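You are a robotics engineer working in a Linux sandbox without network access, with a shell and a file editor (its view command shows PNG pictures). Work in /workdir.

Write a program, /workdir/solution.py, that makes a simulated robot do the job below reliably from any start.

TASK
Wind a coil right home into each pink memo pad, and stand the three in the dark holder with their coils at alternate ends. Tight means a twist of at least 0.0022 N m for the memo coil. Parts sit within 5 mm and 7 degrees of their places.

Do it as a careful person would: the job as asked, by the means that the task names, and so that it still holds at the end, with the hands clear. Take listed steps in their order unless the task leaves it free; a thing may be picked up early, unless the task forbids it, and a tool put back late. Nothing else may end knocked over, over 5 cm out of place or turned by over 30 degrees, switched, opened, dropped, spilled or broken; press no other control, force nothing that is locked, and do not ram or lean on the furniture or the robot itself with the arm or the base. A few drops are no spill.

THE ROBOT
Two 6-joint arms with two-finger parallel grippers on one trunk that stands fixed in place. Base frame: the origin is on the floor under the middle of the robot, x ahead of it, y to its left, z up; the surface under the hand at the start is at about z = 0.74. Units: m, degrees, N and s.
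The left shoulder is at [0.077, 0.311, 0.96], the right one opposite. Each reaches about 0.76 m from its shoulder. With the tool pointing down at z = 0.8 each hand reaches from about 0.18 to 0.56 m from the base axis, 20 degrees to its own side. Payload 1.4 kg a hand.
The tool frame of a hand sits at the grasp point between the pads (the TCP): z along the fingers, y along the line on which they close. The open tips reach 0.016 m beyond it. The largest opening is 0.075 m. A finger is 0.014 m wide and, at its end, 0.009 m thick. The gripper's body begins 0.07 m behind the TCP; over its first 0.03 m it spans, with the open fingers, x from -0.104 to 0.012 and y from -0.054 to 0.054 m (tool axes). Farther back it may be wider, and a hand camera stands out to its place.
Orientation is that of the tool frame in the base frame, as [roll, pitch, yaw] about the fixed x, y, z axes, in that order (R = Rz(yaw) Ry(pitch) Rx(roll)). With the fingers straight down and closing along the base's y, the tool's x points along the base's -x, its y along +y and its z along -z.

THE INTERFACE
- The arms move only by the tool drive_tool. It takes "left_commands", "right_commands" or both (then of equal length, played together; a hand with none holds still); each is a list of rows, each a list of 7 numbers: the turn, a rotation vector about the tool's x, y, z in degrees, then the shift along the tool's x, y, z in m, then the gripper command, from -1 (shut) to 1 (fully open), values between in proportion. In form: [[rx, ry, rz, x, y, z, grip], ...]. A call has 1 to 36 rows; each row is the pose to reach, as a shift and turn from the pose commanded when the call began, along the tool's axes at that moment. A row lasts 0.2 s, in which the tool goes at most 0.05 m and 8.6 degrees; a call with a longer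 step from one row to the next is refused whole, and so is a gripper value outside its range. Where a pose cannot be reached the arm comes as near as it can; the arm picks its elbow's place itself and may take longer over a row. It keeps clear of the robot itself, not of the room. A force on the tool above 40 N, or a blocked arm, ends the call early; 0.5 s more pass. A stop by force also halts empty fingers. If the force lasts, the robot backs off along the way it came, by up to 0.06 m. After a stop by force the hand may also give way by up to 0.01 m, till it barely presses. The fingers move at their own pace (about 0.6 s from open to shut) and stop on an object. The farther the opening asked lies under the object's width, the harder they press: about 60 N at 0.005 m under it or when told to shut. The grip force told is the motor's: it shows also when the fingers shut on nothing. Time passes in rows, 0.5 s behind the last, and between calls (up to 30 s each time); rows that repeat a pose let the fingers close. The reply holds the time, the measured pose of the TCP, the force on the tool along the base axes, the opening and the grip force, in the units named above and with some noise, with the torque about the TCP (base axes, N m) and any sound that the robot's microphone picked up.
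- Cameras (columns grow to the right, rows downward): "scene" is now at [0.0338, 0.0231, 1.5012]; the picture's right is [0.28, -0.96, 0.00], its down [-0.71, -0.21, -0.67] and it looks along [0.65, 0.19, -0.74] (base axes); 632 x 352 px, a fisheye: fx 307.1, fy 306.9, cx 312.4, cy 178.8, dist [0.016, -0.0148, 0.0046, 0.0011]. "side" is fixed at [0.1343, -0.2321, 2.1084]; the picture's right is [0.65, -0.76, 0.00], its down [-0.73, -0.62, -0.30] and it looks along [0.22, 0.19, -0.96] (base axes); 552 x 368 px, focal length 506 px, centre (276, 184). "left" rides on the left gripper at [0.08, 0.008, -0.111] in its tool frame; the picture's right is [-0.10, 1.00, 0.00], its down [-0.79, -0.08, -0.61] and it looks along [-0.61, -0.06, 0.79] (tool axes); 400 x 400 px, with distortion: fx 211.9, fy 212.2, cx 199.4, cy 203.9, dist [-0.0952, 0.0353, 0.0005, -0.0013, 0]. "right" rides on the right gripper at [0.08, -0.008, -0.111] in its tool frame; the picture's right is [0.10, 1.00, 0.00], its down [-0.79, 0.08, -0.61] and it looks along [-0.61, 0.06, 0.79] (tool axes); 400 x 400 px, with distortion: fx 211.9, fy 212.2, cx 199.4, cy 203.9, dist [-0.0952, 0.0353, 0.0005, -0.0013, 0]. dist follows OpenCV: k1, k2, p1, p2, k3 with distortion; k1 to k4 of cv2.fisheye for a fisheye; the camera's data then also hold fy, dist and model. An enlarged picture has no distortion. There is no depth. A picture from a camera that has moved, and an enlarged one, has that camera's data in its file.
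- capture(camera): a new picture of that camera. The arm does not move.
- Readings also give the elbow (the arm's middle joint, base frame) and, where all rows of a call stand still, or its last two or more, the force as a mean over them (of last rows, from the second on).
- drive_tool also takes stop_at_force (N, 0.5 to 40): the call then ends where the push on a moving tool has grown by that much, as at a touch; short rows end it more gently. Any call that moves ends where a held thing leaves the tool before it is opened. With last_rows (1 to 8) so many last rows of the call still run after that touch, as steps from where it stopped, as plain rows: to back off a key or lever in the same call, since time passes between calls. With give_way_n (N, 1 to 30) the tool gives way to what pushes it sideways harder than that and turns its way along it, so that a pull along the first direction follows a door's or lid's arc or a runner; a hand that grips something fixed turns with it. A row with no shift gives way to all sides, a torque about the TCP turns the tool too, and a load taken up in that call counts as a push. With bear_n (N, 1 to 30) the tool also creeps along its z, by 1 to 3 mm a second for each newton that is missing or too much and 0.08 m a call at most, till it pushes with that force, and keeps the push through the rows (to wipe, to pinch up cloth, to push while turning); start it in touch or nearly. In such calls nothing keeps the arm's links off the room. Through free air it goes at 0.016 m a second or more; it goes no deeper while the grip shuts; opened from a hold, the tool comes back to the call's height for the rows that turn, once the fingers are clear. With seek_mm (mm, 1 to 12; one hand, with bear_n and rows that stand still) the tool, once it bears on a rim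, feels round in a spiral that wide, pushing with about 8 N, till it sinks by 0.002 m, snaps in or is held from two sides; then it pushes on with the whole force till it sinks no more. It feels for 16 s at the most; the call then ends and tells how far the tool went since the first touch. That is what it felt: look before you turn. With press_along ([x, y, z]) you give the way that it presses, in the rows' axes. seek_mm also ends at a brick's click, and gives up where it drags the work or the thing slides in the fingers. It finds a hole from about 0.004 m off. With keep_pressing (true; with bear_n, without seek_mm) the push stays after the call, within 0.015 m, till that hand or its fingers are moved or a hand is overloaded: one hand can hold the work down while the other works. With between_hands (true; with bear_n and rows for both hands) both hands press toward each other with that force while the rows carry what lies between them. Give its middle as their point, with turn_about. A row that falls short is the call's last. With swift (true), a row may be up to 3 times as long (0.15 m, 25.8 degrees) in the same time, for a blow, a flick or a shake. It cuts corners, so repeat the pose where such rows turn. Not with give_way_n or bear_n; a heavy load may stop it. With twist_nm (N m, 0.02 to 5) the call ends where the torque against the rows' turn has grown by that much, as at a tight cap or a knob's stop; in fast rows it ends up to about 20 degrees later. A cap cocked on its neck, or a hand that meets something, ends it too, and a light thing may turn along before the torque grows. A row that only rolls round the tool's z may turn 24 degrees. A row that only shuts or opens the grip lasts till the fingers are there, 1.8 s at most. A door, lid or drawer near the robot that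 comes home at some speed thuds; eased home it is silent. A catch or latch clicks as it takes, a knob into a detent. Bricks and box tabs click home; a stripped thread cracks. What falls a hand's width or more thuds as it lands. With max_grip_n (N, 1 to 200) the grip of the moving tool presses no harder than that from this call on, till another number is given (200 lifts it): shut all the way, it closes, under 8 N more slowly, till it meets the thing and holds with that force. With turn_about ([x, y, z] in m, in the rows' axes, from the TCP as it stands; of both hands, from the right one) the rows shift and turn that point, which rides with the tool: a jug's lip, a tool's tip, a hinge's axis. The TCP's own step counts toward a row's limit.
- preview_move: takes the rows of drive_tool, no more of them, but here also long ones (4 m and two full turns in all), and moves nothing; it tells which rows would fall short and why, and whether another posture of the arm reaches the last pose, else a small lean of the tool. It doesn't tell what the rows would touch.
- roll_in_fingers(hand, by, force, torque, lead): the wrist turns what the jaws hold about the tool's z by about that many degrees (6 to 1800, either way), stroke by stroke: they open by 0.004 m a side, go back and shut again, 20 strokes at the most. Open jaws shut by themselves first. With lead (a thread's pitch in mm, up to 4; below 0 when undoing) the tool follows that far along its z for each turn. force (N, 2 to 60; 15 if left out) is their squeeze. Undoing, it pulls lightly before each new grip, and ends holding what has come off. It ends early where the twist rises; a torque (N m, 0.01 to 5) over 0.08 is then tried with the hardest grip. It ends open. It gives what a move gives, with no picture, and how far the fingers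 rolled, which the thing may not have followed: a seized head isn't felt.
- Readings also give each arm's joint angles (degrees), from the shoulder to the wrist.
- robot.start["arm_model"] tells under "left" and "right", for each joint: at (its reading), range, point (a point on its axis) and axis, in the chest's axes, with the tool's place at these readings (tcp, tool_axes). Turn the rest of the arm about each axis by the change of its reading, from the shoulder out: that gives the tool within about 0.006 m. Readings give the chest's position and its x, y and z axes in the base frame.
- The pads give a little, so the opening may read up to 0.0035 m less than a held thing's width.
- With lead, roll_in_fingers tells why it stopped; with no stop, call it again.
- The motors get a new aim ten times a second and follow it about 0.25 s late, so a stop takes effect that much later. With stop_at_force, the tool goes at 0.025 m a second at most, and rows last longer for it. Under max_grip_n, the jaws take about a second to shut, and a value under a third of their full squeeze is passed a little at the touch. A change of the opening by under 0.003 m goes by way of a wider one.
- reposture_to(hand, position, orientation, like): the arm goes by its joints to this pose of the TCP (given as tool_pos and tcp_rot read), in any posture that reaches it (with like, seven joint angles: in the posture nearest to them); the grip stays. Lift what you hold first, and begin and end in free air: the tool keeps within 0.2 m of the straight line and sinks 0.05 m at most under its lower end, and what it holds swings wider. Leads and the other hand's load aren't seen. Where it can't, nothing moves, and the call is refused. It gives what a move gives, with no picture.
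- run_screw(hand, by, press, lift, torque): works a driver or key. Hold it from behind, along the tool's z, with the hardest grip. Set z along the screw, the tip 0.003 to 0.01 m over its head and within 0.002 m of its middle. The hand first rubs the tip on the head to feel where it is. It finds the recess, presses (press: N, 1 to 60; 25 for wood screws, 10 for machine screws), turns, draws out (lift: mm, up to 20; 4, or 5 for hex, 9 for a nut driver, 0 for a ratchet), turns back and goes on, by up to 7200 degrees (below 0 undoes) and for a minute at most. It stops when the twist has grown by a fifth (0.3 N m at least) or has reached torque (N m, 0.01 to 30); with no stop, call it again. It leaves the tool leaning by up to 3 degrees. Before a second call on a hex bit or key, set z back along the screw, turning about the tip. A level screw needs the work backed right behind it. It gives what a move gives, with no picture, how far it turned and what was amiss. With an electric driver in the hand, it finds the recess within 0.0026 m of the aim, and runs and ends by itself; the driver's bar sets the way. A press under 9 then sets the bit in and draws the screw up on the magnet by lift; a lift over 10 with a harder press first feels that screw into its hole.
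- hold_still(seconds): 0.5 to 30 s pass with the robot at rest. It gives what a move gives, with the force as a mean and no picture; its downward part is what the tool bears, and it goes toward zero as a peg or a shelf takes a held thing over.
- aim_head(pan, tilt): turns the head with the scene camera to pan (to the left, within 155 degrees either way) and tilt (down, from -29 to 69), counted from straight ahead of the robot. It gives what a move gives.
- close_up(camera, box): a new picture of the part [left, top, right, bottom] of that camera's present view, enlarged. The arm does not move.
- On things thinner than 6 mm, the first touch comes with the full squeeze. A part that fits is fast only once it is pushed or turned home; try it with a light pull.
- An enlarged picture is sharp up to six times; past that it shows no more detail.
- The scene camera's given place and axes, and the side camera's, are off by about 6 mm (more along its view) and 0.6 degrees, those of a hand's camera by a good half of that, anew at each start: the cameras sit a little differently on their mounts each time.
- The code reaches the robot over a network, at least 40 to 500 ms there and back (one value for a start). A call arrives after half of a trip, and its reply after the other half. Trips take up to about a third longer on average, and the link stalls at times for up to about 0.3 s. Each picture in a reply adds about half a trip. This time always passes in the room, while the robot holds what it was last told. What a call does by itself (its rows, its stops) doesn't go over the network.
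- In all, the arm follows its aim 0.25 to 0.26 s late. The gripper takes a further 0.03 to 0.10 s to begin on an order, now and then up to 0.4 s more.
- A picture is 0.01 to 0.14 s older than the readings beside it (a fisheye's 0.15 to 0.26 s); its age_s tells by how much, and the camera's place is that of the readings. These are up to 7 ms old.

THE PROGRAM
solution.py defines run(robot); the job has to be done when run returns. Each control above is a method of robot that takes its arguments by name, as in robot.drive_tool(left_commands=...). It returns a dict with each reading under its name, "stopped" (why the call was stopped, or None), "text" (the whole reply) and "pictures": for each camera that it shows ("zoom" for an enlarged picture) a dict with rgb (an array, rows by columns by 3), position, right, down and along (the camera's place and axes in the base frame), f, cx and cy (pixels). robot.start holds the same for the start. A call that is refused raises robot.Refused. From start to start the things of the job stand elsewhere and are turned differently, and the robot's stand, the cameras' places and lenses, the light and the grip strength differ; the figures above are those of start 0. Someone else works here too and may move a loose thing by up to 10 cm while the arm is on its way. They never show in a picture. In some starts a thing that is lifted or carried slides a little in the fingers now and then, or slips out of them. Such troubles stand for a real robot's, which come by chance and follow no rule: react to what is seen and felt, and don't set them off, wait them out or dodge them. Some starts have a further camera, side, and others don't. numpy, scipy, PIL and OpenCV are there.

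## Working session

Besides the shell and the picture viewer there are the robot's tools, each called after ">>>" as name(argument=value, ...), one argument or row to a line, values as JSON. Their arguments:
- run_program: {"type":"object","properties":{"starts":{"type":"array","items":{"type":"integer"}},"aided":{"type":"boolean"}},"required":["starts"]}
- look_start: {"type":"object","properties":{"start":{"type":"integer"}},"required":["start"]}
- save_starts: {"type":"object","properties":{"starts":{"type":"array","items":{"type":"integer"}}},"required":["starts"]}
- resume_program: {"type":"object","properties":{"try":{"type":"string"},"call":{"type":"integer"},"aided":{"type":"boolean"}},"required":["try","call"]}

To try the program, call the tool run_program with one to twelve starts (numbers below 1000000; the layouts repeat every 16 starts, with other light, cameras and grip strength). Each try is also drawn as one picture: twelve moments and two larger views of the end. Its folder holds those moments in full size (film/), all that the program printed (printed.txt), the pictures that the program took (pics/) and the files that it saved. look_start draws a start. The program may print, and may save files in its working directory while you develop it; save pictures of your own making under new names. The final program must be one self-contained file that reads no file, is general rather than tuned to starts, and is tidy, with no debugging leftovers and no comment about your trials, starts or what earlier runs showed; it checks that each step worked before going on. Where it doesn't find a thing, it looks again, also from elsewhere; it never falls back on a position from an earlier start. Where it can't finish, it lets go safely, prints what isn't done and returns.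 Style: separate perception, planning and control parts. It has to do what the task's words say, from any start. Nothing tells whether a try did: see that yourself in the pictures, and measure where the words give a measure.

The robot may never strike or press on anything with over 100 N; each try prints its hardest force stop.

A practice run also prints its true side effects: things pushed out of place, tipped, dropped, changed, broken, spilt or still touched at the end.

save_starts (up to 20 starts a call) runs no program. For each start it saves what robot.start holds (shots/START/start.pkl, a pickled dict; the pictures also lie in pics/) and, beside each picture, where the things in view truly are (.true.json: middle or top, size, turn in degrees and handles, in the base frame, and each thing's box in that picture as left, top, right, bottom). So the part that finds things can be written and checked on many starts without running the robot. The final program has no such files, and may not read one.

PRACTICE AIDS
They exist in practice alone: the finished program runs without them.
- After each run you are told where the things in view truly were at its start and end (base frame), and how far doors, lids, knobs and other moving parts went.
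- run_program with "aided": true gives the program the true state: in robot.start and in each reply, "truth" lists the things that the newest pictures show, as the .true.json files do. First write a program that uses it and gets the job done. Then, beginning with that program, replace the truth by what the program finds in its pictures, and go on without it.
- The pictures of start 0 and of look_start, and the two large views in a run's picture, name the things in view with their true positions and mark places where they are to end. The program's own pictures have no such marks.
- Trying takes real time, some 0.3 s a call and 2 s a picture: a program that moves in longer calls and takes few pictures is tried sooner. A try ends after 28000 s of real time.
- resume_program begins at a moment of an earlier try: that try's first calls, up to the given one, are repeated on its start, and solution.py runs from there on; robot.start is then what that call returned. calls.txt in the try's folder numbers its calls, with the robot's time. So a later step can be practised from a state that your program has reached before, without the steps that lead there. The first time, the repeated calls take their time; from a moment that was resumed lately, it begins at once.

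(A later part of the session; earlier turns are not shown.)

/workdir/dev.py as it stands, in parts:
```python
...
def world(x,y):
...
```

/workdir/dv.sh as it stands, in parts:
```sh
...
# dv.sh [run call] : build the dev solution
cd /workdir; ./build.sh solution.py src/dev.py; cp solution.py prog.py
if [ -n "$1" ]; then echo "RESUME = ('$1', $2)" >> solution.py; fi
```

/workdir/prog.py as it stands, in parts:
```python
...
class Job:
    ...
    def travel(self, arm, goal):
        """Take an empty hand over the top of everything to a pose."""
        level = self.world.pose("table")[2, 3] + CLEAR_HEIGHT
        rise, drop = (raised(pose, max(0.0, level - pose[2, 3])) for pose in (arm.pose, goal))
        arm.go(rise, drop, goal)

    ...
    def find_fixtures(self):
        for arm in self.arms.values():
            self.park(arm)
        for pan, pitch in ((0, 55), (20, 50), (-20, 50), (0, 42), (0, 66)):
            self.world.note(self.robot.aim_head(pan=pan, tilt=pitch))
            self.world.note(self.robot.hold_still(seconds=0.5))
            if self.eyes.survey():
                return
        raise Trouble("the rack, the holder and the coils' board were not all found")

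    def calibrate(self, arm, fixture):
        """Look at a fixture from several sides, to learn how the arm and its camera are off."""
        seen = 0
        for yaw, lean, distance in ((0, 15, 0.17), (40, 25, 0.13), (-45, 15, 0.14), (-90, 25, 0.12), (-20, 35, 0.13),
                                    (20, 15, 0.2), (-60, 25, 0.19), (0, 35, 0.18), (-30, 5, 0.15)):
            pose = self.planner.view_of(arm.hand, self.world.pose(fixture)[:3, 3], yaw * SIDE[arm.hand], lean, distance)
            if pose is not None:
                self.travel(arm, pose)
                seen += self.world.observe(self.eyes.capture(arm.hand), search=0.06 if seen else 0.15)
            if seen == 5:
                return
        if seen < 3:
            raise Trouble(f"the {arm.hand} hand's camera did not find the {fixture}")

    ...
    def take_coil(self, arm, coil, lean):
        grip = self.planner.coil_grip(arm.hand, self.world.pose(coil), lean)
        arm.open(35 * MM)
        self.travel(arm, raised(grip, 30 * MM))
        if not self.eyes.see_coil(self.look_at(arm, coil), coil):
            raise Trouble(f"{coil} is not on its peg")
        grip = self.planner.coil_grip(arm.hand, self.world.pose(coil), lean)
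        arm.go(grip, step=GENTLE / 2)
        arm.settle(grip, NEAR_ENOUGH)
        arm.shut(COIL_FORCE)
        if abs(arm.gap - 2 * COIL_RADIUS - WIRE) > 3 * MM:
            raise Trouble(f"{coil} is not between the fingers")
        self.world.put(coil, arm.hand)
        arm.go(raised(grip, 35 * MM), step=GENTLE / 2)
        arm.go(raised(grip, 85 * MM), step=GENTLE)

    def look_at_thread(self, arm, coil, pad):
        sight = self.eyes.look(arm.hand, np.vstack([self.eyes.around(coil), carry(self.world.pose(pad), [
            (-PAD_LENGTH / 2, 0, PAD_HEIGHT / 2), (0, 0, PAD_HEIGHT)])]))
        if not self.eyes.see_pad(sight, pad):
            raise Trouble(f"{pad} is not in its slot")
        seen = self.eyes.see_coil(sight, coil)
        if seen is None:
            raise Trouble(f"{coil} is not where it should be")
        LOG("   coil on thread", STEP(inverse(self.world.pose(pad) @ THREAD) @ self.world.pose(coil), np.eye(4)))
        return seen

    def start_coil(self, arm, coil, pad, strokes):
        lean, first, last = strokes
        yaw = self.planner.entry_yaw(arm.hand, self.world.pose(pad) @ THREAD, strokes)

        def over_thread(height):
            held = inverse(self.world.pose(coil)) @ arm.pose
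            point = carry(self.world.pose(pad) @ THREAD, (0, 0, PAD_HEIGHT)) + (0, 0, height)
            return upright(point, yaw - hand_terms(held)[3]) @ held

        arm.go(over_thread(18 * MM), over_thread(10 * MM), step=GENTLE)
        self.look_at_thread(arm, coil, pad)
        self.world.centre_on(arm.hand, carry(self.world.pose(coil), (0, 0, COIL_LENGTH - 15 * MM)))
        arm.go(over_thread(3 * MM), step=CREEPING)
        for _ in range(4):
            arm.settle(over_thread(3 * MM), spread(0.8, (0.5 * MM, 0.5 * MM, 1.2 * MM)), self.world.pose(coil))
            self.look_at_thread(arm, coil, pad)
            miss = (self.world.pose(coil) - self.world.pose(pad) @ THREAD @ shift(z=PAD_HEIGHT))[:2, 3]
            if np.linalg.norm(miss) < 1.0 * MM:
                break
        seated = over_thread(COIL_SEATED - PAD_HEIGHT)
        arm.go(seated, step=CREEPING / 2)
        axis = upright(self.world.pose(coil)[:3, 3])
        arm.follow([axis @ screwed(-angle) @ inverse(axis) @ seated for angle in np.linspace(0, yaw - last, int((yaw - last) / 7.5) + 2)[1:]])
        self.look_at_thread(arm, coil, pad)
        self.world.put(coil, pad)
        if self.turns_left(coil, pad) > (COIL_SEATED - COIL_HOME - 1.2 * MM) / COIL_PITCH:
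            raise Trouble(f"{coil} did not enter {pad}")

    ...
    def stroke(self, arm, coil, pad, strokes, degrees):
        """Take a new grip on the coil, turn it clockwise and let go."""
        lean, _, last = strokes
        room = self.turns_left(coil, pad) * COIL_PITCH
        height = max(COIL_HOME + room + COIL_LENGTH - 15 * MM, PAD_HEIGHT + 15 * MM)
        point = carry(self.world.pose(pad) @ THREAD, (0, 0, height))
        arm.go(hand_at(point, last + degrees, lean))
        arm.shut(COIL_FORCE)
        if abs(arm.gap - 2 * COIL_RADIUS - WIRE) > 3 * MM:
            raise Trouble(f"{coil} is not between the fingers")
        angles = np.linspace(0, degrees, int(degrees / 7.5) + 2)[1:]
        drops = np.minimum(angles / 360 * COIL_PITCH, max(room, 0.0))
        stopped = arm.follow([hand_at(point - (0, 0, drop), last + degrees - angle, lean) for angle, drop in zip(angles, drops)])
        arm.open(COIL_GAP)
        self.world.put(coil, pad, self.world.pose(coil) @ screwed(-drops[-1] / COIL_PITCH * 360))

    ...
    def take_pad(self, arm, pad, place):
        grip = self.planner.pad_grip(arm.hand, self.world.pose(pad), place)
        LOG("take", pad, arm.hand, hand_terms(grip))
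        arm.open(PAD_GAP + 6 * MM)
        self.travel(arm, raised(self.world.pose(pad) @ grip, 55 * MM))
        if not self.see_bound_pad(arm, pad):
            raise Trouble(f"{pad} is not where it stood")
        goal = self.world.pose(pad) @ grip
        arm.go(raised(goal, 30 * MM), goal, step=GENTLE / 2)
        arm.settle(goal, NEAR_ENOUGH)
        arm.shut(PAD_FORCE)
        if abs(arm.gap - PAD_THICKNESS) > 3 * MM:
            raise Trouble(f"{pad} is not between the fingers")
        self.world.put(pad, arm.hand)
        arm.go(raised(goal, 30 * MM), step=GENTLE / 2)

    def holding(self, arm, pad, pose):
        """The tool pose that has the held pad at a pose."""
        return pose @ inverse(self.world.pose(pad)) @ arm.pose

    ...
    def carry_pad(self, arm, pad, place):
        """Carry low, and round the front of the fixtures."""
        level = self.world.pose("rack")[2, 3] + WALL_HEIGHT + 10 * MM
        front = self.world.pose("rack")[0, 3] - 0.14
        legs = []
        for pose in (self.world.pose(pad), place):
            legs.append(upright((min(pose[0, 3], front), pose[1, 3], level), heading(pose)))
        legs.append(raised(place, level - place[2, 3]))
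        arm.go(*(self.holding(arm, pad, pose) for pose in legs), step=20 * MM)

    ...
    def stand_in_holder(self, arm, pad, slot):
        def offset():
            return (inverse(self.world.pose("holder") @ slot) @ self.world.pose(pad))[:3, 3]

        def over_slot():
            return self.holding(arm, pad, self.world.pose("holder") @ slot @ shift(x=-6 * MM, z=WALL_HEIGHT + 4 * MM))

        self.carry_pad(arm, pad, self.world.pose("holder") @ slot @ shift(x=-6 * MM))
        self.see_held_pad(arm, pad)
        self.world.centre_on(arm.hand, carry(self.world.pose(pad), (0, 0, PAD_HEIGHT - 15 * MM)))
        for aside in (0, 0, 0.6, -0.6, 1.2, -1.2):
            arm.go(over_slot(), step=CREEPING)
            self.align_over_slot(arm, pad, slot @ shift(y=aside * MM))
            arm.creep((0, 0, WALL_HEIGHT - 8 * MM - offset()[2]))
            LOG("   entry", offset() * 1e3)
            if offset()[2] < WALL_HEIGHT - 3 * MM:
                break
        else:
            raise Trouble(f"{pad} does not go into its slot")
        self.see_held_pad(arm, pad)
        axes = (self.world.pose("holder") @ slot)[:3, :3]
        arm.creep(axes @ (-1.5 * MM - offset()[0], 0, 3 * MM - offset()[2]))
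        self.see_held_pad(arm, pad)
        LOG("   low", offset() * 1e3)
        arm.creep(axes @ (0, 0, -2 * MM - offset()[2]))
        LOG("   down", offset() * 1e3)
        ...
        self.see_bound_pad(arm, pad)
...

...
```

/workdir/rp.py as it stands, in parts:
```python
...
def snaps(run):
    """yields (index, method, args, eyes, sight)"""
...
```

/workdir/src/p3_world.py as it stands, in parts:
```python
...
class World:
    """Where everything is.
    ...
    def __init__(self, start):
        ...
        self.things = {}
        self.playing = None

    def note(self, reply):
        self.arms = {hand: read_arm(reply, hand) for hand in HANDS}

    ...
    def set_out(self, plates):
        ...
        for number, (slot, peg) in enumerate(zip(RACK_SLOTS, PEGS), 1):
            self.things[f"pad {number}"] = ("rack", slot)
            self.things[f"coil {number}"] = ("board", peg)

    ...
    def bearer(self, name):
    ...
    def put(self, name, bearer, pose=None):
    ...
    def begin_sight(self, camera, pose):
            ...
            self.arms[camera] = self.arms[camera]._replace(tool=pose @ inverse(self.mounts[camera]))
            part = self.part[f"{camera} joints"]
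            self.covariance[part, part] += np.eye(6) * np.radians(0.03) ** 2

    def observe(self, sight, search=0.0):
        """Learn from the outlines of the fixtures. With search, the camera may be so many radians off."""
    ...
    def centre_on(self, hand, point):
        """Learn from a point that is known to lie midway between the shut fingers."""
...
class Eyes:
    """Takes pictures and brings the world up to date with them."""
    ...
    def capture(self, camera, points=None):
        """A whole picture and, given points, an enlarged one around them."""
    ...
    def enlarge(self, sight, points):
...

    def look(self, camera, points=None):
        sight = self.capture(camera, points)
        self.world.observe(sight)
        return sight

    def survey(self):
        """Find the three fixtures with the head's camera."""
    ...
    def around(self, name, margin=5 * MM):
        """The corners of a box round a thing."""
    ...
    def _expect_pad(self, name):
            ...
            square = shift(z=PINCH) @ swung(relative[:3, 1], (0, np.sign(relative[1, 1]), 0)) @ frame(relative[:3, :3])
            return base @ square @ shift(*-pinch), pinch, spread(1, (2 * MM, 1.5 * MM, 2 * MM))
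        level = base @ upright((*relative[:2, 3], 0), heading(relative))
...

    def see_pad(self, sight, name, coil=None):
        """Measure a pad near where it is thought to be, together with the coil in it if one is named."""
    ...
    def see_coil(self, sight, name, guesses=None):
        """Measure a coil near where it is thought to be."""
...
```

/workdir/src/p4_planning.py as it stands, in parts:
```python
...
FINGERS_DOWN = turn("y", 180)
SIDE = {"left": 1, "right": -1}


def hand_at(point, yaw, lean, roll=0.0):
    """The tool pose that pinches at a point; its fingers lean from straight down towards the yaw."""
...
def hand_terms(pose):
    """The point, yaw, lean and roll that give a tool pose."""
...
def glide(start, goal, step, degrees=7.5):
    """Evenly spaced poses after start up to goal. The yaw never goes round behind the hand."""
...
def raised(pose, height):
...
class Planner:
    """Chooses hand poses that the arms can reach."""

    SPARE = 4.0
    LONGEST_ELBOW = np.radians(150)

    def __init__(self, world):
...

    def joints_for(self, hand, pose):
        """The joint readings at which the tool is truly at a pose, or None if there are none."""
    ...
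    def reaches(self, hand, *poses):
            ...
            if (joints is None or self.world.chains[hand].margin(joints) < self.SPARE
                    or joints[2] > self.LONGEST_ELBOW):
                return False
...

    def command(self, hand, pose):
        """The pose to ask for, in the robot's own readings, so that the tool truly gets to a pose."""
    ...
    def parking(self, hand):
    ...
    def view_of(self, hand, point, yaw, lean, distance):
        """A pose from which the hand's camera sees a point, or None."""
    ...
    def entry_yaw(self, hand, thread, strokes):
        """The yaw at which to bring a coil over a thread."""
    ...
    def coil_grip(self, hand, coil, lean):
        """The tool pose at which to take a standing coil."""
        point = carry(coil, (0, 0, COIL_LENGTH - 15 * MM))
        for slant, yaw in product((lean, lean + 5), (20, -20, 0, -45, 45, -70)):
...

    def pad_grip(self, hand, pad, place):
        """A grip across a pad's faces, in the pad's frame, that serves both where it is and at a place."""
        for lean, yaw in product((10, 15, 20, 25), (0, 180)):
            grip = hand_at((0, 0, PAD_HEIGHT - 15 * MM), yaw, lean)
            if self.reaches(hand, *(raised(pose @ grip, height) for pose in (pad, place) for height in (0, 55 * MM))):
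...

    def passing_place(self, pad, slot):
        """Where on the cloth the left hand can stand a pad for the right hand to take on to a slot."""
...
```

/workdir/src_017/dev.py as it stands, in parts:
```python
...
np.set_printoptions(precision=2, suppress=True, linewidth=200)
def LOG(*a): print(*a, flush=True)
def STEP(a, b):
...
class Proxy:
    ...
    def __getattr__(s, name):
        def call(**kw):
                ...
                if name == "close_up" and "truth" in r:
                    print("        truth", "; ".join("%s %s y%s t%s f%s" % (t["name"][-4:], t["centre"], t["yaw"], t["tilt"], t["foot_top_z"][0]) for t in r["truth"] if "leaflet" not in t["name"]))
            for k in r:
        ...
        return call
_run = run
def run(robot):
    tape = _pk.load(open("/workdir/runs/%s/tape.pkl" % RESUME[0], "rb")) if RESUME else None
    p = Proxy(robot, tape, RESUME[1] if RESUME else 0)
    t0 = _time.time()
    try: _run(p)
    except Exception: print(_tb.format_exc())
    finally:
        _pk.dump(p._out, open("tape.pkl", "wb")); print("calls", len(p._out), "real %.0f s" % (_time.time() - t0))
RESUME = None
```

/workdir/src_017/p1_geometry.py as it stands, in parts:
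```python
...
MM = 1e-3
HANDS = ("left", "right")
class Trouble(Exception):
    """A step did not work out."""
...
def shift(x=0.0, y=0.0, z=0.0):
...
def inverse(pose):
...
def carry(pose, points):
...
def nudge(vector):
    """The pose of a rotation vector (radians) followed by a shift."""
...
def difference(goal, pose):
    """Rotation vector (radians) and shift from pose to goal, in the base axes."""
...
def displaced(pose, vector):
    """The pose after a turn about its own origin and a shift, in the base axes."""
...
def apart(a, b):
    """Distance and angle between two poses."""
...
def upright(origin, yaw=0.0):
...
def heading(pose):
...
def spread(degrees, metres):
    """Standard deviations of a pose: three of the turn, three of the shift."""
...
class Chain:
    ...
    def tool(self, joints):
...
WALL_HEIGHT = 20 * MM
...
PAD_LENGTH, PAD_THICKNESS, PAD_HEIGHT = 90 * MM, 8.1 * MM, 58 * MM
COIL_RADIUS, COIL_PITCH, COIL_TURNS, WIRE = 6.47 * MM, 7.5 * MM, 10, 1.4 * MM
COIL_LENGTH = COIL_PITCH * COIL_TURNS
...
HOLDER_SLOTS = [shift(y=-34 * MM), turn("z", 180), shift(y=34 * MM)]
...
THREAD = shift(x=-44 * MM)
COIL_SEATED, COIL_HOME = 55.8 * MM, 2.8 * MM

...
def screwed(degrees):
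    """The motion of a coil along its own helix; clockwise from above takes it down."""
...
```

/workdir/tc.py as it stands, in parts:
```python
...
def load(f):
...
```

```bash
cd /workdir; cat > src/p5_control.py <<'EOF'


# ---------------------------------------------------------------------------
# Control
# ---------------------------------------------------------------------------

FULL_GAP = 75 * MM
BRISK, STEADY, GENTLE, CREEPING = 30 * MM, 12 * MM, 6 * MM, 2 * MM
TOUCH, CONTACT = 3.5, 6.0


class Arm:
    """Drives one arm to true poses; the planner turns those into the robot's own."""

    def __init__(self, robot, hand, world, planner):
        self.robot, self.hand, self.world, self.planner = robot, hand, world, planner
        self.aim = world.arms[hand].tool
        self.grip = 2 * min(world.arms[hand].gap, FULL_GAP) / FULL_GAP - 1
        self.force = np.zeros(3)

    @property
    def pose(self):
        return self.world.pose(self.hand)

    @property
    def gap(self):
        return self.world.arms[self.hand].gap

    @property
    def pressing(self):
        return np.linalg.norm(self.force) > CONTACT

    def _drive(self, aims, **options):
        """Play poses as rows, each relative to the aim at which its call begins."""
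        for first in range(0, len(aims), 36):
            batch = aims[first:first + 36]
            steps = [inverse(self.aim) @ aim for aim in batch]
            rows = [[*Rotation.from_matrix(step[:3, :3]).as_rotvec(degrees=True).tolist(),
                     *step[:3, 3].tolist(), float(self.grip)] for step in steps]
            try:
                reply = self.robot.drive_tool(**{f"{self.hand}_commands": rows}, **options)
            except self.robot.Refused as refusal:
                raise Trouble(f"a move of the {self.hand} arm was refused: {refusal}") from refusal
            self.world.note(reply)
            self.force = np.array(reply.get(f"{self.hand}_mean force", reply[f"{self.hand}_ft_force"]))
            self.aim, reading = batch[-1], self.world.arms[self.hand].tool
            distance, angle = apart(self.aim, reading)
            LOG("      drive", self.hand, len(rows), STEP(reading, self.aim), self.force, self.gap, reply["stopped"] or "")
            if reply["stopped"] or (not self.pressing and (distance > 6 * MM or angle > 2)):
                self.aim = reading
            if reply["stopped"]:
                raise Trouble(f"the {self.hand} arm was stopped: {reply['stopped']}")

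    def follow(self, poses):
        """Go through true poses, passing over any on the way that are out of reach."""
        aims = [self.aim]
        for pose in [pose for pose in poses[:-1] if self.planner.joints_for(self.hand, pose) is not None] + poses[-1:]:
            aims += glide(aims[-1], self.planner.command(self.hand, pose), 45 * MM, 8.2)
        self._drive(aims[1:] + aims[-1:])

    def go(self, *goals, step=BRISK):
        """Go along straight legs through some poses, by at most step in a row."""
        for legs, tolerance in ((goals, 6 * MM), (goals[-1:], 12 * MM)):
            poses = [self.pose @ inverse(self.world.arms[self.hand].tool) @ self.aim]
            for goal in legs:
                poses += glide(poses[-1], goal, step)
            self.follow(poses[1:])
            if apart(self.pose, goals[-1])[0] < (12 * MM if self.pressing else tolerance):
                return
            if self.pressing:
                break
        raise Trouble(f"the {self.hand} hand did not get to where it was sent")

    def settle(self, goal, tolerance, about=None):
        """Lead the aim on until the readings agree with a pose nearby, or the hand meets something.

        The tolerance holds at the origin and along the axes of a pose that rides with the tool.
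        """
        lever = np.eye(4) if about is None else inverse(goal) @ about
        wanted = self.planner.command(self.hand, goal) @ lever
        for _ in range(10):
            miss = difference(inverse(self.world.arms[self.hand].tool @ lever) @ wanted, np.eye(4))
            if self.pressing or (abs(miss) < tolerance).all():
                return
            aim = self.aim @ lever @ nudge(0.7 * miss * (abs(miss) > tolerance / 2)) @ inverse(lever)
            self._drive(glide(self.aim, aim, STEADY) + [aim])

    def creep(self, way):
        """A short straight move of the aim, which keeps the lead that it has been given."""
        step = difference(*(self.planner.command(self.hand, pose) for pose in (shift(*way) @ self.pose, self.pose)))
        count = int(np.linalg.norm(way) / CREEPING) + 1
        aims = [displaced(self.aim, part * step) for part in np.linspace(0, 1, count + 1)[1:]]
        self._drive(aims + aims[-1:] * 3)

    def touch_down(self, depth):
        """Lower what is held until it bears, which should be after about that depth."""
        free, start = min(self.force[2], 1.0), self.pose[2, 3]
        step = depth - 1 * MM
        while self.force[2] - free < TOUCH:
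            if start - self.pose[2, 3] > depth + 15 * MM:
                raise Trouble(f"the {self.hand} hand met nothing to set its load on")
            self.creep((0, 0, -max(step, 1.5 * MM)))
            step = 0.0

    def open(self, gap):
        self.grip = 2 * gap / FULL_GAP - 1
        self._drive([self.aim] * 2)

    def shut(self, force):
        self.grip = -1.0
        self._drive([self.aim] * 2, max_grip_n=force)
EOF
cat > src/p6_job.py <<'EOF'


# ---------------------------------------------------------------------------
# The job
# ---------------------------------------------------------------------------

COIL_FORCE, PAD_FORCE = 8, 20
COIL_GAP, PAD_GAP = 28 * MM, 22 * MM
CLEAR_HEIGHT = 0.14
NEAR_ENOUGH = spread(0.8, 0.8 * MM)
OVER_THREAD = spread(0.8, (0.5 * MM, 0.5 * MM, 1.2 * MM))
OVER_SLOT = spread((0.6, 0.8, 0.2), (1.2 * MM, 0.25 * MM, 1.5 * MM))


class Job:
    def __init__(self, robot):
        self.robot = robot
        self.world = World(robot.start)
        self.eyes = Eyes(robot, self.world)
        self.planner = Planner(self.world)
        self.arms = {hand: Arm(robot, hand, self.world, self.planner) for hand in HANDS}

    def travel(self, arm, goal):
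        """Take an empty hand over the top of everything to a pose."""
        level = self.world.pose("table")[2, 3] + CLEAR_HEIGHT
        rise, drop = (raised(pose, max(0.0, level - pose[2, 3])) for pose in (arm.pose, goal))
        arm.go(rise, drop, goal)

    def park(self, arm):
        self.travel(arm, self.planner.parking(arm.hand))

    def find_fixtures(self):
        for arm in self.arms.values():
            self.park(arm)
        for pan, pitch in ((0, 55), (20, 50), (-20, 50), (0, 42), (0, 66)):
            self.world.note(self.robot.aim_head(pan=pan, tilt=pitch))
            self.world.note(self.robot.hold_still(seconds=0.5))
            if self.eyes.survey():
                return
        raise Trouble("the rack, the holder and the coils' board were not all found")

    def calibrate(self, arm, fixture):
        """Look at a fixture from several sides, to learn how the arm and its camera are off."""
        seen = 0
        for yaw, lean, distance in ((0, 15, 0.17), (40, 25, 0.13), (-45, 15, 0.14), (-90, 25, 0.12), (-20, 35, 0.13),
                                    (20, 15, 0.2), (-60, 25, 0.19), (0, 35, 0.18), (-30, 5, 0.15)):
            pose = self.planner.view_of(arm.hand, self.world.pose(fixture)[:3, 3], yaw * SIDE[arm.hand], lean, distance)
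            if pose is not None:
                self.travel(arm, pose)
                seen += self.world.observe(self.eyes.capture(arm.hand), search=0.06 if seen else 0.15)
            if seen == 5:
                return
        if seen < 3:
            raise Trouble(f"the {arm.hand} hand's camera did not find the {fixture}")

    # -- winding -------------------------------------------------------------

    def look_at(self, arm, *names):
        return self.eyes.look(arm.hand, np.vstack([self.eyes.around(name) for name in names]))

    def take_coil(self, arm, coil, lean):
        grip = self.planner.coil_grip(arm.hand, self.world.pose(coil), lean)
        arm.open(35 * MM)
        self.travel(arm, raised(grip, 30 * MM))
        if not self.eyes.see_coil(self.look_at(arm, coil), coil):
            raise Trouble(f"{coil} is not on its peg")
        grip = self.planner.coil_grip(arm.hand, self.world.pose(coil), lean)
        arm.go(grip, step=GENTLE)
        arm.settle(grip, NEAR_ENOUGH)
        arm.shut(COIL_FORCE)
        if abs(arm.gap - 2 * COIL_RADIUS - WIRE) > 3 * MM:
            raise Trouble(f"{coil} is not between the fingers")
        self.world.put(coil, arm.hand)
        arm.go(raised(grip, 35 * MM), step=GENTLE)
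        arm.go(raised(grip, 85 * MM), step=STEADY)

    def look_at_thread(self, arm, coil, pad):
        sight = self.eyes.look(arm.hand, np.vstack([self.eyes.around(coil), carry(self.world.pose(pad), [
            (-PAD_LENGTH / 2, 0, PAD_HEIGHT / 2), (0, 0, PAD_HEIGHT)])]))
        if not self.eyes.see_pad(sight, pad):
            raise Trouble(f"{pad} is not in its slot")
        seen = self.eyes.see_coil(sight, coil)
        if seen is None:
            raise Trouble(f"{coil} is not where it should be")
        LOG("   coil on thread", STEP(inverse(self.world.pose(pad) @ THREAD) @ self.world.pose(coil), np.eye(4)))
        return seen

    def start_coil(self, arm, coil, pad, strokes):
        lean, first, last = strokes
        yaw = self.planner.entry_yaw(arm.hand, self.world.pose(pad) @ THREAD, strokes)

        def over_thread(height):
            held = inverse(self.world.pose(coil)) @ arm.pose
            point = carry(self.world.pose(pad) @ THREAD, (0, 0, PAD_HEIGHT)) + (0, 0, height)
            return upright(point, yaw - hand_terms(held)[3]) @ held

        arm.go(over_thread(20 * MM), over_thread(14 * MM), step=STEADY)
        self.look_at_thread(arm, coil, pad)
        self.world.centre_on(arm.hand, carry(self.world.pose(coil), (0, 0, COIL_LENGTH - COIL_PINCH)))
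        arm.go(over_thread(3 * MM), step=CREEPING)
        for _ in range(4):
            arm.settle(over_thread(3 * MM), OVER_THREAD, self.world.pose(coil))
            self.look_at_thread(arm, coil, pad)
            miss = (self.world.pose(coil) - self.world.pose(pad) @ THREAD @ shift(z=PAD_HEIGHT))[:2, 3]
            if np.linalg.norm(miss) < 1.0 * MM:
                break
        seated = over_thread(COIL_SEATED - PAD_HEIGHT)
        arm.go(seated, step=CREEPING)
        axis = upright(self.world.pose(coil)[:3, 3])
        arm.follow([axis @ screwed(-angle) @ inverse(axis) @ seated for angle in np.linspace(0, yaw - last, int((yaw - last) / 7.5) + 2)[1:]])
        self.look_at_thread(arm, coil, pad)
        self.world.put(coil, pad)
        if self.turns_left(coil, pad) > (COIL_SEATED - COIL_HOME - 1.2 * MM) / COIL_PITCH:
            raise Trouble(f"{coil} did not enter {pad}")

    def turns_left(self, coil, pad):
        return ((inverse(self.world.pose(pad)) @ self.world.pose(coil))[2, 3] - COIL_HOME) / COIL_PITCH

    def stroke(self, arm, coil, pad, strokes, degrees):
        """Take a new grip on the coil, turn it clockwise and let go."""
        lean, _, last = strokes
        room = self.turns_left(coil, pad) * COIL_PITCH
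        height = max(COIL_HOME + room + COIL_LENGTH - COIL_PINCH, PAD_HEIGHT + 15 * MM)
        point = carry(self.world.pose(pad) @ THREAD, (0, 0, height))
        arm.go(hand_at(point, last + degrees, lean))
        arm.shut(COIL_FORCE)
        if abs(arm.gap - 2 * COIL_RADIUS - WIRE) > 3 * MM:
            raise Trouble(f"{coil} is not between the fingers")
        angles = np.linspace(0, degrees, int(degrees / 7.5) + 2)[1:]
        drops = np.minimum(angles / 360 * COIL_PITCH, max(room, 0.0))
        arm.follow([hand_at(point - (0, 0, drop), last + degrees - angle, lean) for angle, drop in zip(angles, drops)])
        arm.open(COIL_GAP)
        self.world.put(coil, pad, self.world.pose(coil) @ screwed(-drops[-1] / COIL_PITCH * 360))

    def wind(self, arm, coil, pad, strokes):
        span = strokes[1] - strokes[2]
        arm.open(COIL_GAP)
        for count in range(60):
            before = self.turns_left(coil, pad) * 360
            self.stroke(arm, coil, pad, strokes, span)
            if count % 3 == 0 or before < 2 * span:
                self.look_at_thread(arm, coil, pad)
            after = self.turns_left(coil, pad) * 360
            LOG("   wind", round(before), round(after), span)
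            if after < 100 and before - after < 0.4 * span:
                break
        seen = self.world.things[coil][1]
        self.world.things[coil] = (pad, THREAD @ upright((0, 0, seen[2, 3]), heading(seen)) @ screwed(-after))
        arm.go(raised(arm.pose, 30 * MM), step=STEADY)

    def bind(self, coil, pad):
        arm = self.arms["left"]
        strokes = self.planner.strokes(arm.hand, self.world.pose(pad) @ THREAD)
        LOG("bind", coil, pad, strokes)
        self.take_coil(arm, coil, strokes[0])
        self.start_coil(arm, coil, pad, strokes)
        self.wind(arm, coil, pad, strokes)

    # -- standing the pads in the holder -------------------------------------

    def see_bound_pad(self, arm, pad):
        coil = next(name for name in self.world.things if self.world.bearer(name) == pad)
        if not self.eyes.see_pad(self.look_at(arm, pad, coil), pad, coil):
            raise Trouble(f"{pad} is not where it should be")

    def grip_pad(self, arm, pad, place):
        grip = self.planner.pad_grip(arm.hand, self.world.pose(pad), place)
        LOG("take", pad, arm.hand, hand_terms(grip))
        arm.open(PAD_GAP + 6 * MM * (self.world.bearer(pad) != "holder"))
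        self.travel(arm, raised(self.world.pose(pad) @ grip, 55 * MM))
        self.see_bound_pad(arm, pad)
        goal = self.world.pose(pad) @ grip
        arm.go(raised(goal, 35 * MM), goal, step=GENTLE)
        arm.settle(goal, NEAR_ENOUGH)
        arm.shut(PAD_FORCE)
        if abs(arm.gap - PAD_THICKNESS) > 3 * MM:
            raise Trouble(f"{pad} is not between the fingers")
        self.world.put(pad, arm.hand)

    def holding(self, arm, pad, pose):
        """The tool pose that has the held pad at a pose."""
        return pose @ inverse(self.world.pose(pad)) @ arm.pose

    def carry_pad(self, arm, pad, place):
        """Carry low, and round the front of the fixtures."""
        level = self.world.pose("rack")[2, 3] + WALL_HEIGHT + 18 * MM
        front = self.world.pose("rack")[0, 3] - 0.14
        start = self.world.pose(pad)
        arm.go(raised(arm.pose, level - start[2, 3]), step=GENTLE)
        legs = [upright((min(pose[0, 3], front), pose[1, 3], level), heading(pose)) for pose in (start, place)]
        legs.append(raised(place, level - place[2, 3]))
        arm.go(*(self.holding(arm, pad, pose) for pose in legs), step=20 * MM)
        self.see_bound_pad(arm, pad)

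    def let_go_of_pad(self, arm, pad, bearer):
        self.world.put(pad, bearer)
        arm.open(PAD_GAP)
        arm.go(raised(arm.pose, 55 * MM), step=GENTLE)
        self.see_bound_pad(arm, pad)

    def stand_on_cloth(self, arm, pad, place):
        self.carry_pad(arm, pad, place)
        over = self.holding(arm, pad, raised(place, 12 * MM))
        arm.go(over, step=GENTLE)
        arm.settle(over, NEAR_ENOUGH)
        arm.touch_down(self.world.pose(pad)[2, 3] - place[2, 3] - 4 * MM)
        LOG("   down", (self.world.pose(pad)[:3, 3] - place[:3, 3]) * 1e3)
        self.let_go_of_pad(arm, pad, "table")

    def offset(self, pad, slot):
        return inverse(self.world.pose("holder") @ slot) @ self.world.pose(pad)

    def align_over_slot(self, arm, pad, slot):
        def over():
            place = self.world.pose("holder") @ slot @ shift(x=-6 * MM, z=WALL_HEIGHT + 6 * MM)
            return self.holding(arm, pad, place), place

        arm.go(over()[0], step=CREEPING * 2)
        for _ in range(5):
            goal, place = over()
            arm.settle(goal, OVER_SLOT, place)
            self.see_bound_pad(arm, pad)
            ends = carry(self.offset(pad, slot), [(-22 * MM, 0, 0), (PAD_LENGTH / 2, 0, 0)])
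            LOG("   ends", (ends * 1e3).ravel())
            if abs(ends[:, 1]).max() < 0.4 * MM and ends[1, 0] < PAD_LENGTH / 2 - 3 * MM:
                break

    def slide_up_to_stop(self, arm, pad, slot, height):
        x, _, z = self.offset(pad, slot)[:3, 3]
        arm.creep((self.world.pose("holder") @ slot)[:3, :3] @ (-1 * MM - x, 0, height - z))
        arm.touch_down(self.offset(pad, slot)[2, 3] - 1 * MM)
        LOG("   down", self.offset(pad, slot)[:3, 3] * 1e3)
        self.let_go_of_pad(arm, pad, "holder")
        LOG("   in slot", STEP(self.offset(pad, slot), np.eye(4)))

    def stand_in_holder(self, arm, pad, slot):
        self.carry_pad(arm, pad, self.world.pose("holder") @ slot @ shift(x=-6 * MM))
        self.world.centre_on(arm.hand, carry(self.world.pose(pad), (0, 0, PAD_HEIGHT - PAD_PINCH)))
        for aside in (0, 0, 0.6, -0.6, 1.2, -1.2):
            self.align_over_slot(arm, pad, slot @ shift(y=aside * MM))
            for height in (WALL_HEIGHT - 5 * MM, WALL_HEIGHT - 11 * MM):
                if not arm.pressing:
                    arm.creep((0, 0, height - self.offset(pad, slot)[2, 3]))
            LOG("   entry", self.offset(pad, slot)[:3, 3] * 1e3, arm.force)
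            if self.offset(pad, slot)[2, 3] < WALL_HEIGHT - 7 * MM:
                break
        else:
            raise Trouble(f"{pad} does not go into its slot")
        self.see_bound_pad(arm, pad)
        self.slide_up_to_stop(arm, pad, slot, 6 * MM)
        for _ in range(2):
            if abs(self.offset(pad, slot)[0, 3]) > 3 * MM:
                self.grip_pad(arm, pad, self.world.pose(pad))
                self.slide_up_to_stop(arm, pad, slot, 3 * MM)

    def move_pad(self, pad, slot):
        left, right = self.arms["left"], self.arms["right"]
        goal = self.world.pose("holder") @ slot
        if self.planner.pad_grip("right", self.world.pose(pad), goal) is None:
            place = self.planner.passing_place(self.world.pose(pad), goal)
            LOG("passing", place[:3, 3], heading(place))
            self.park(right)
            self.grip_pad(left, pad, place)
            self.stand_on_cloth(left, pad, place)
        self.park(left)
        self.grip_pad(right, pad, goal)
        self.stand_in_holder(right, pad, slot)

    def run(self):
        left, right = self.arms["left"], self.arms["right"]
        self.find_fixtures()
        self.calibrate(right, "holder")
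        self.park(right)
        self.calibrate(left, "rack")
        for number in (1, 2, 3):
            self.bind(f"coil {number}", f"pad {number}")
        for number in (1, 3, 2):
            self.move_pad(f"pad {number}", HOLDER_SLOTS[number - 1])
        self.park(right)


def run(robot):
    Job(robot).run()
EOF
python3 - <<'EOF'
p='src/p4_planning.py'; s=open(p).read()
s=s.replace("    LONGEST_ELBOW = np.radians(150)\n","    STRAIGHTEST_ELBOW = np.radians(32)\n").replace("or joints[2] > self.LONGEST_ELBOW","or joints[2] < self.STRAIGHTEST_ELBOW")
s=s.replace('''SIDE = {"left": 1, "right": -1}
''','''SIDE = {"left": 1, "right": -1}
COIL_PINCH, PAD_PINCH = 15 * MM, 20 * MM
''').replace("COIL_LENGTH - 15 * MM","COIL_LENGTH - COIL_PINCH").replace("PAD_HEIGHT - 15 * MM","PAD_HEIGHT - PAD_PINCH")
open(p,'w').write(s)
p='src/p1_geometry.py'; s=open(p).read()
s=s.replace("55.8 * MM, 2.8 * MM","55.8 * MM, 2.6 * MM")
open(p,'w').write(s)
p='src/p3_world.py'; s=open(p).read()
s=s.replace("spread(1, (2 * MM, 1.5 * MM, 2 * MM))","spread((1, 0.6, 1), (1.5 * MM, 1.5 * MM, 2 * MM))")
s=s.replace('''        self.playing = None
''','''        self.playing = None
        self.postures = {hand: self.arms[hand].joints for hand in HANDS}
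''')
s=s.replace('''            part = self.part[f"{camera} joints"]
            self.covariance[part, part] += np.eye(6) * np.radians(0.03) ** 2
''','''            moved = np.linalg.norm((self.arms[camera].joints - self.postures[camera])[:4])
            self.postures[camera] = self.arms[camera].joints
            self.loosen(camera, np.hypot(0.03, 0.2 * moved))

    def loosen(self, hand, degrees):
        part = self.part[f"{hand} joints"]
        self.covariance[part, part] += np.eye(6) * np.radians(degrees) ** 2
''')
s=s.replace('''    def look(self, camera, points=None):
        sight = self.capture(camera, points)
        self.world.observe(sight)
        return sight
''','''    def look(self, hand, points):
        """A picture by a hand's camera, enlarged around some points, from which the hand's place is learnt."""
        sight = self.capture(hand, points)
        if not self.world.observe(sight):
            covariance = self.world.covariance.copy()
            self.world.loosen(hand, 0.7)
            if self.world.observe(sight, search=0.07):
                self.enlarge(sight, points)
            else:
                self.world.covariance = covariance
        return sight
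''')
open(p,'w').write(s)
p='src/dev.py'; s=open(p).read()
s=s.replace('def LOG(*a): print(*a, flush=True)','''_LOGF = [None]
def LOG(*a): print(*a, file=_LOGF[0], flush=True)''')
s=s.replace('print("      ','LOG("      ').replace('print("        truth"','LOG("        truth"')
a=s.index('_run = run')
s=s[:a]+'''_run = run
def run(robot):
    import copy
    tape = _pk.load(open("/workdir/runs/%s/tape.pkl" % RESUME[0], "rb")) if RESUME else None
    p = Proxy(robot, tape, RESUME[1] if RESUME else 0)
    _LOGF[0] = open("log.txt", "w"); snaps = []
    def wrap(m):
        orig = getattr(Eyes, m)
        def f(self, sight, *a, **k):
            w = self.world
            snaps.append((len(p._out) - 1, m, a, copy.deepcopy(dict(values=w.values, covariance=w.covariance, things=w.things, playing=w.playing, arms={h: tuple(x) for h, x in w.arms.items()}))))
            return orig(self, sight, *a, **k)
        setattr(Eyes, m, f)
    wrap("see_pad"); wrap("see_coil")
    t0 = _time.time()
    try: _run(p)
    except Exception: LOG(_tb.format_exc()); print(_tb.format_exc()[-260:])
    finally:
        _pk.dump(p._out, open("tape.pkl", "wb")); _pk.dump(snaps, open("snaps.pkl", "wb")); print("real %.0f s" % (_time.time() - t0))
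RESUME = None
'''
open(p,'w').write(s)
EOF
./dv.sh; cat tp.py; python3 tp.py
```

```text
import pickle,time
from prog import *
for s,(X,Y) in ((0,(.515,.03)),(2,(.515,.08)),(3,(.515,.13)),(10,(.465,.18))):
    st=pickle.load(open(f'shots/{s}/start.pkl','rb'))
    w=World(st); w.set_out(dict(rack=(X,Y,0),board=(X+.01,Y+.17,0),holder=(X,Y-.3,0))); P=Planner(w)
    print(s,[P.reaches(h,P.parking(h)) for h in HANDS])
    for n,slot in enumerate(HOLDER_SLOTS,1):
        t=time.time(); pad=w.pose(f'pad {n}'); S=P.strokes('left',pad@THREAD); g=P.coil_grip('left',w.pose(f'coil {n}'),S[0])
        goal=w.pose('holder')@slot; d=P.pad_grip('right',pad,goal)
        msg='direct %s'%hand_terms(d)[3:5] if d is not None else ''
        if d is None:
            pl=P.passing_place(pad,goal); msg='pass %s %.0f L%s R%s'%(pl[:2,3],heading(pl),hand_terms(P.pad_grip('left',pad,pl))[3:5],hand_terms(P.pad_grip('right',pl,goal))[3:5])
        print('  ',n,S,hand_terms(g)[3:5],msg,'%.1fs'%(time.time()-t))
0 [True, True]
   1 (25, 20, -100) [20. 25.] direct [-0. 20.] 1.3s
   2 (15, 50, -120) [20. 15.] pass [0.35 0.02] -80 L[-0. 15.] R[180.  10.] 0.8s
   3 (15, 80, -120) [20. 20.] pass [0.35 0.02] -60 L[-0. 10.] R[-0. 10.] 1.0s
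2 [True, True]
   1 (15, 50, -110) [20. 15.] direct [-0. 25.] 0.8s
   2 (15, 80, -120) [20. 15.] pass [0.35 0.02] -80 L[-0. 10.] R[180.  10.] 0.8s
   3 (15, 90, -130) [20. 20.] pass [0.35 0.02] -60 L[-0. 10.] R[-0. 10.] 0.9s
3 [True, True]
   1 (15, 80, -120) [20. 15.] pass [0.35 0.02] -60 L[-0. 10.] R[-0. 10.] 0.9s
   2 (15, 90, -130) [20. 15.] pass [0.35 0.02] -80 L[-0. 10.] R[180.  10.] 0.8s
   3 (15, 90, -120) [-0. 15.] pass [0.35 0.02] -60 L[-0. 10.] R[-0. 10.] 0.9s
10 [True, True]
   1 (15, 80, -120) [20. 15.] pass [0.3  0.02] -60 L[-0. 10.] R[-0. 10.] 0.8s
   2 (15, 90, -130) [20. 15.] pass [0.3  0.02] -80 L[-0. 10.] R[180.  10.] 0.7s
   3 (15, 90, -120) [20. 15.] pass [0.3  0.02] -60 L[-0. 10.] R[-0. 10.] 0.8s
```

>>> run_program(
  starts=[12,13,14,15,16,17,18,19,20,21,22,23],
  aided=true,
)

```text
start 12: the program ran to its end; ended at 1225 s after 521 calls; force stops 0; side effects: none; picture: runs/019_start12/film.png
truly, at the start (base frame, m): punched memo pad middle [0.515, -0.025, 0.781], turned 0.0 degrees; punched memo pad middle [0.515, 0.03, 0.781], turned 0.0 degrees; punched memo pad middle [0.515, 0.085, 0.781], turned 0.0 degrees; memo coil middle [0.475, 0.2, 0.79], turned -90.0 degrees; memo coil middle [0.525, 0.2, 0.79], turned -90.0 degrees; memo coil middle [0.575, 0.2, 0.79], turned -90.0 degrees
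truly, at the end (base frame, m): punched memo pad middle [0.514, -0.304, 0.781], turned 0.0 degrees; punched memo pad middle [0.517, -0.27, 0.781], turned 180.0 degrees; punched memo pad middle [0.513, -0.236, 0.781], turned 0.0 degrees; memo coil middle [0.47, -0.304, 0.792], turned -89.0 degrees; memo coil middle [0.561, -0.27, 0.792], turned 111.0 degrees; memo coil middle [0.469, -0.236, 0.792], turned -30.0 degrees
real 1032 s

start 13: the program ran to its end; ended at 1208 s after 496 calls; force stops 0; side effects: none; picture: runs/019_start13/film.png
truly, at the start (base frame, m): punched memo pad middle [0.465, 0.125, 0.781], turned 0.0 degrees; punched memo pad middle [0.465, 0.18, 0.781], turned 0.0 degrees; punched memo pad middle [0.465, 0.235, 0.781], turned 0.0 degrees; memo coil middle [0.425, 0.35, 0.79], turned -90.0 degrees; memo coil middle [0.475, 0.35, 0.79], turned -90.0 degrees; memo coil middle [0.525, 0.35, 0.79], turned -90.0 degrees
truly, at the end (base frame, m): punched memo pad middle [0.464, -0.155, 0.781], turned 0.0 degrees; punched memo pad middle [0.467, -0.12, 0.781], turned 180.0 degrees; punched memo pad middle [0.462, -0.086, 0.781], turned 0.0 degrees; memo coil middle [0.42, -0.155, 0.792], turned -69.0 degrees; memo coil middle [0.511, -0.12, 0.792], turned 111.0 degrees; memo coil middle [0.418, -0.086, 0.792], turned -70.0 degrees
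real 955 s

start 14: the program ran to its end; ended at 1377 s after 493 calls; force stops 0; side effects: none; picture: runs/019_start14/film.png
truly, at the start (base frame, m): punched memo pad middle [0.515, 0.075, 0.781], turned 0.0 degrees; punched memo pad middle [0.515, 0.13, 0.781], turned 0.0 degrees; punched memo pad middle [0.515, 0.185, 0.781], turned 0.0 degrees; memo coil middle [0.475, 0.3, 0.79], turned -90.0 degrees; memo coil middle [0.525, 0.3, 0.79], turned -90.0 degrees; memo coil middle [0.575, 0.3, 0.79], turned -90.0 degrees
truly, at the end (base frame, m): punched memo pad middle [0.513, -0.204, 0.781], turned 0.0 degrees; punched memo pad middle [0.516, -0.17, 0.781], turned -180.0 degrees; punched memo pad middle [0.513, -0.136, 0.781], turned 0.0 degrees; memo coil middle [0.469, -0.204, 0.792], turned -69.0 degrees; memo coil middle [0.56, -0.17, 0.792], turned 111.0 degrees; memo coil middle [0.469, -0.136, 0.792], turned -66.0 degrees
real 1039 s

start 15: the program ran to its end; ended at 1246 s after 469 calls; force stops 0; side effects: none; picture: runs/019_start15/film.png
truly, at the start (base frame, m): punched memo pad middle [0.465, 0.125, 0.781], turned 0.0 degrees; punched memo pad middle [0.465, 0.18, 0.781], turned 0.0 degrees; punched memo pad middle [0.465, 0.235, 0.781], turned 0.0 degrees; memo coil middle [0.425, 0.35, 0.79], turned -90.0 degrees; memo coil middle [0.475, 0.35, 0.79], turned -90.0 degrees; memo coil middle [0.525, 0.35, 0.79], turned -90.0 degrees
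truly, at the end (base frame, m): punched memo pad middle [0.463, -0.154, 0.781], turned 0.0 degrees; punched memo pad middle [0.467, -0.12, 0.781], turned -180.0 degrees; punched memo pad middle [0.463, -0.086, 0.781], turned 0.0 degrees; memo coil middle [0.419, -0.154, 0.792], turned -64.0 degrees; memo coil middle [0.511, -0.12, 0.792], turned 111.0 degrees; memo coil middle [0.419, -0.086, 0.792], turned -70.0 degrees
real 944 s

start 16: the program ran to its end; ended at 1268 s after 528 calls; force stops 0; side effects: none; picture: runs/019_start16/film.png
truly, at the start (base frame, m): punched memo pad middle [0.515, -0.025, 0.781], turned 0.0 degrees; punched memo pad middle [0.515, 0.03, 0.781], turned 0.0 degrees; punched memo pad middle [0.515, 0.085, 0.781], turned 0.0 degrees; memo coil middle [0.475, 0.2, 0.79], turned -90.0 degrees; memo coil middle [0.525, 0.2, 0.79], turned -90.0 degrees; memo coil middle [0.575, 0.2, 0.79], turned -90.0 degrees
truly, at the end (base frame, m): punched memo pad middle [0.514, -0.304, 0.781], turned 0.0 degrees; punched memo pad middle [0.515, -0.271, 0.781], turned -180.0 degrees; punched memo pad middle [0.513, -0.236, 0.781], turned 0.0 degrees; memo coil middle [0.47, -0.304, 0.792], turned -77.0 degrees; memo coil middle [0.559, -0.27, 0.792], turned 111.0 degrees; memo coil middle [0.469, -0.236, 0.792], turned -31.0 degrees
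real 1023 s

start 17: the program ran to its end; ended at 1197 s after 534 calls; force stops 0; side effects: none; picture: runs/019_start17/film.png
truly, at the start (base frame, m): punched memo pad middle [0.515, -0.025, 0.781], turned 0.0 degrees; punched memo pad middle [0.515, 0.03, 0.781], turned 0.0 degrees; punched memo pad middle [0.515, 0.085, 0.781], turned 0.0 degrees; memo coil middle [0.475, 0.2, 0.79], turned -90.0 degrees; memo coil middle [0.525, 0.2, 0.79], turned -90.0 degrees; memo coil middle [0.575, 0.2, 0.79], turned -90.0 degrees; leaflet middle [0.74, -0.173, 0.873], turned -88.0 degrees
truly, at the end (base frame, m): punched memo pad middle [0.513, -0.305, 0.781], turned 0.0 degrees; punched memo pad middle [0.515, -0.27, 0.781], turned -180.0 degrees; punched memo pad middle [0.513, -0.236, 0.781], turned 0.0 degrees; memo coil middle [0.469, -0.305, 0.792], turned -79.0 degrees; memo coil middle [0.559, -0.27, 0.792], turned 110.0 degrees; memo coil middle [0.469, -0.236, 0.792], turned -70.0 degrees
real 978 s

start 18: the program ran to its end; ended at 1211 s after 476 calls; force stops 0; side effects: none; picture: runs/019_start18/film.png
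truly, at the start (base frame, m): punched memo pad middle [0.515, 0.025, 0.781], turned 0.0 degrees; punched memo pad middle [0.515, 0.08, 0.781], turned 0.0 degrees; punched memo pad middle [0.515, 0.135, 0.781], turned 0.0 degrees; memo coil middle [0.475, 0.25, 0.79], turned -90.0 degrees; memo coil middle [0.525, 0.25, 0.79], turned -90.0 degrees; memo coil middle [0.575, 0.25, 0.79], turned -90.0 degrees
truly, at the end (base frame, m): punched memo pad middle [0.514, -0.254, 0.781], turned 0.0 degrees; punched memo pad middle [0.516, -0.22, 0.781], turned 180.0 degrees; punched memo pad middle [0.514, -0.186, 0.781], turned 0.0 degrees; memo coil middle [0.47, -0.254, 0.792], turned -70.0 degrees; memo coil middle [0.56, -0.22, 0.792], turned 111.0 degrees; memo coil middle [0.47, -0.186, 0.792], turned -61.0 degrees
real 991 s

start 19: the program ran to its end; ended at 1251 s after 511 calls; force stops 0; side effects: none; picture: runs/019_start19/film.png
truly, at the start (base frame, m): punched memo pad middle [0.515, 0.075, 0.781], turned 0.0 degrees; punched memo pad middle [0.515, 0.13, 0.781], turned 0.0 degrees; punched memo pad middle [0.515, 0.185, 0.781], turned 0.0 degrees; memo coil middle [0.475, 0.3, 0.79], turned -90.0 degrees; memo coil middle [0.525, 0.3, 0.79], turned -90.0 degrees; memo coil middle [0.575, 0.3, 0.79], turned -90.0 degrees
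truly, at the end (base frame, m): punched memo pad middle [0.512, -0.204, 0.781], turned 0.0 degrees; punched memo pad middle [0.517, -0.171, 0.781], turned 180.0 degrees; punched memo pad middle [0.514, -0.136, 0.781], turned 0.0 degrees; memo coil middle [0.468, -0.204, 0.792], turned -67.0 degrees; memo coil middle [0.561, -0.171, 0.792], turned 115.0 degrees; memo coil middle [0.47, -0.136, 0.792], turned -70.0 degrees
real 1029 s

start 20: the program ran to its end; ended at 1162 s after 461 calls; force stops 0; side effects: none; picture: runs/019_start20/film.png
truly, at the start (base frame, m): punched memo pad middle [0.515, 0.025, 0.781], turned 0.0 degrees; punched memo pad middle [0.515, 0.08, 0.781], turned 0.0 degrees; punched memo pad middle [0.515, 0.135, 0.781], turned 0.0 degrees; memo coil middle [0.475, 0.25, 0.79], turned -90.0 degrees; memo coil middle [0.525, 0.25, 0.79], turned -90.0 degrees; memo coil middle [0.575, 0.25, 0.79], turned -90.0 degrees
truly, at the end (base frame, m): punched memo pad middle [0.516, -0.254, 0.781], turned 0.0 degrees; punched memo pad middle [0.517, -0.22, 0.781], turned 180.0 degrees; punched memo pad middle [0.514, -0.186, 0.781], turned 0.0 degrees; memo coil middle [0.472, -0.254, 0.792], turned -70.0 degrees; memo coil middle [0.561, -0.221, 0.792], turned 111.0 degrees; memo coil middle [0.47, -0.186, 0.792], turned -70.0 degrees
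real 915 s

start 21: the program ran to its end; ended at 1211 s after 532 calls; force stops 0; side effects: none; picture: runs/019_start21/film.png
truly, at the start (base frame, m): punched memo pad middle [0.515, 0.025, 0.781], turned 0.0 degrees; punched memo pad middle [0.515, 0.08, 0.781], turned 0.0 degrees; punched memo pad middle [0.515, 0.135, 0.781], turned 0.0 degrees; memo coil middle [0.475, 0.25, 0.79], turned -90.0 degrees; memo coil middle [0.525, 0.25, 0.79], turned -90.0 degrees; memo coil middle [0.575, 0.25, 0.79], turned -90.0 degrees
truly, at the end (base frame, m): punched memo pad middle [0.513, -0.254, 0.781], turned 0.0 degrees; punched memo pad middle [0.516, -0.221, 0.781], turned 180.0 degrees; punched memo pad middle [0.513, -0.186, 0.781], turned 0.0 degrees; memo coil middle [0.469, -0.254, 0.792], turned -70.0 degrees; memo coil middle [0.56, -0.221, 0.792], turned 112.0 degrees; memo coil middle [0.469, -0.186, 0.792], turned -68.0 degrees
real 1029 s

start 22: the program ran to its end; ended at 1261 s after 478 calls; force stops 0; side effects: none; picture: runs/019_start22/film.png
truly, at the start (base frame, m): punched memo pad middle [0.515, 0.025, 0.781], turned 0.0 degrees; punched memo pad middle [0.515, 0.08, 0.781], turned 0.0 degrees; punched memo pad middle [0.515, 0.135, 0.781], turned 0.0 degrees; memo coil middle [0.475, 0.25, 0.79], turned -90.0 degrees; memo coil middle [0.525, 0.25, 0.79], turned -90.0 degrees; memo coil middle [0.575, 0.25, 0.79], turned -90.0 degrees
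truly, at the end (base frame, m): punched memo pad middle [0.514, -0.254, 0.781], turned 0.0 degrees; punched memo pad middle [0.516, -0.221, 0.781], turned 180.0 degrees; punched memo pad middle [0.514, -0.186, 0.781], turned 0.0 degrees; memo coil middle [0.47, -0.254, 0.792], turned -70.0 degrees; memo coil middle [0.56, -0.221, 0.792], turned 110.0 degrees; memo coil middle [0.47, -0.186, 0.792], turned -34.0 degrees
real 1031 s

start 23: the program ran to its end; ended at 1245 s after 558 calls; force stops 0; side effects: none; picture: runs/019_start23/film.png
truly, at the start (base frame, m): punched memo pad middle [0.515, 0.025, 0.781], turned 0.0 degrees; punched memo pad middle [0.515, 0.08, 0.781], turned 0.0 degrees; punched memo pad middle [0.515, 0.135, 0.781], turned 0.0 degrees; memo coil middle [0.475, 0.25, 0.79], turned -90.0 degrees; memo coil middle [0.525, 0.25, 0.79], turned -90.0 degrees; memo coil middle [0.575, 0.25, 0.79], turned -90.0 degrees
truly, at the end (base frame, m): punched memo pad middle [0.513, -0.254, 0.781], turned 0.0 degrees; punched memo pad middle [0.515, -0.22, 0.781], turned -180.0 degrees; punched memo pad middle [0.514, -0.186, 0.781], turned 0.0 degrees; memo coil middle [0.469, -0.254, 0.792], turned -73.0 degrees; memo coil middle [0.559, -0.22, 0.792], turned 111.0 degrees; memo coil middle [0.47, -0.186, 0.792], turned -70.0 degrees
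real 1043 s
```

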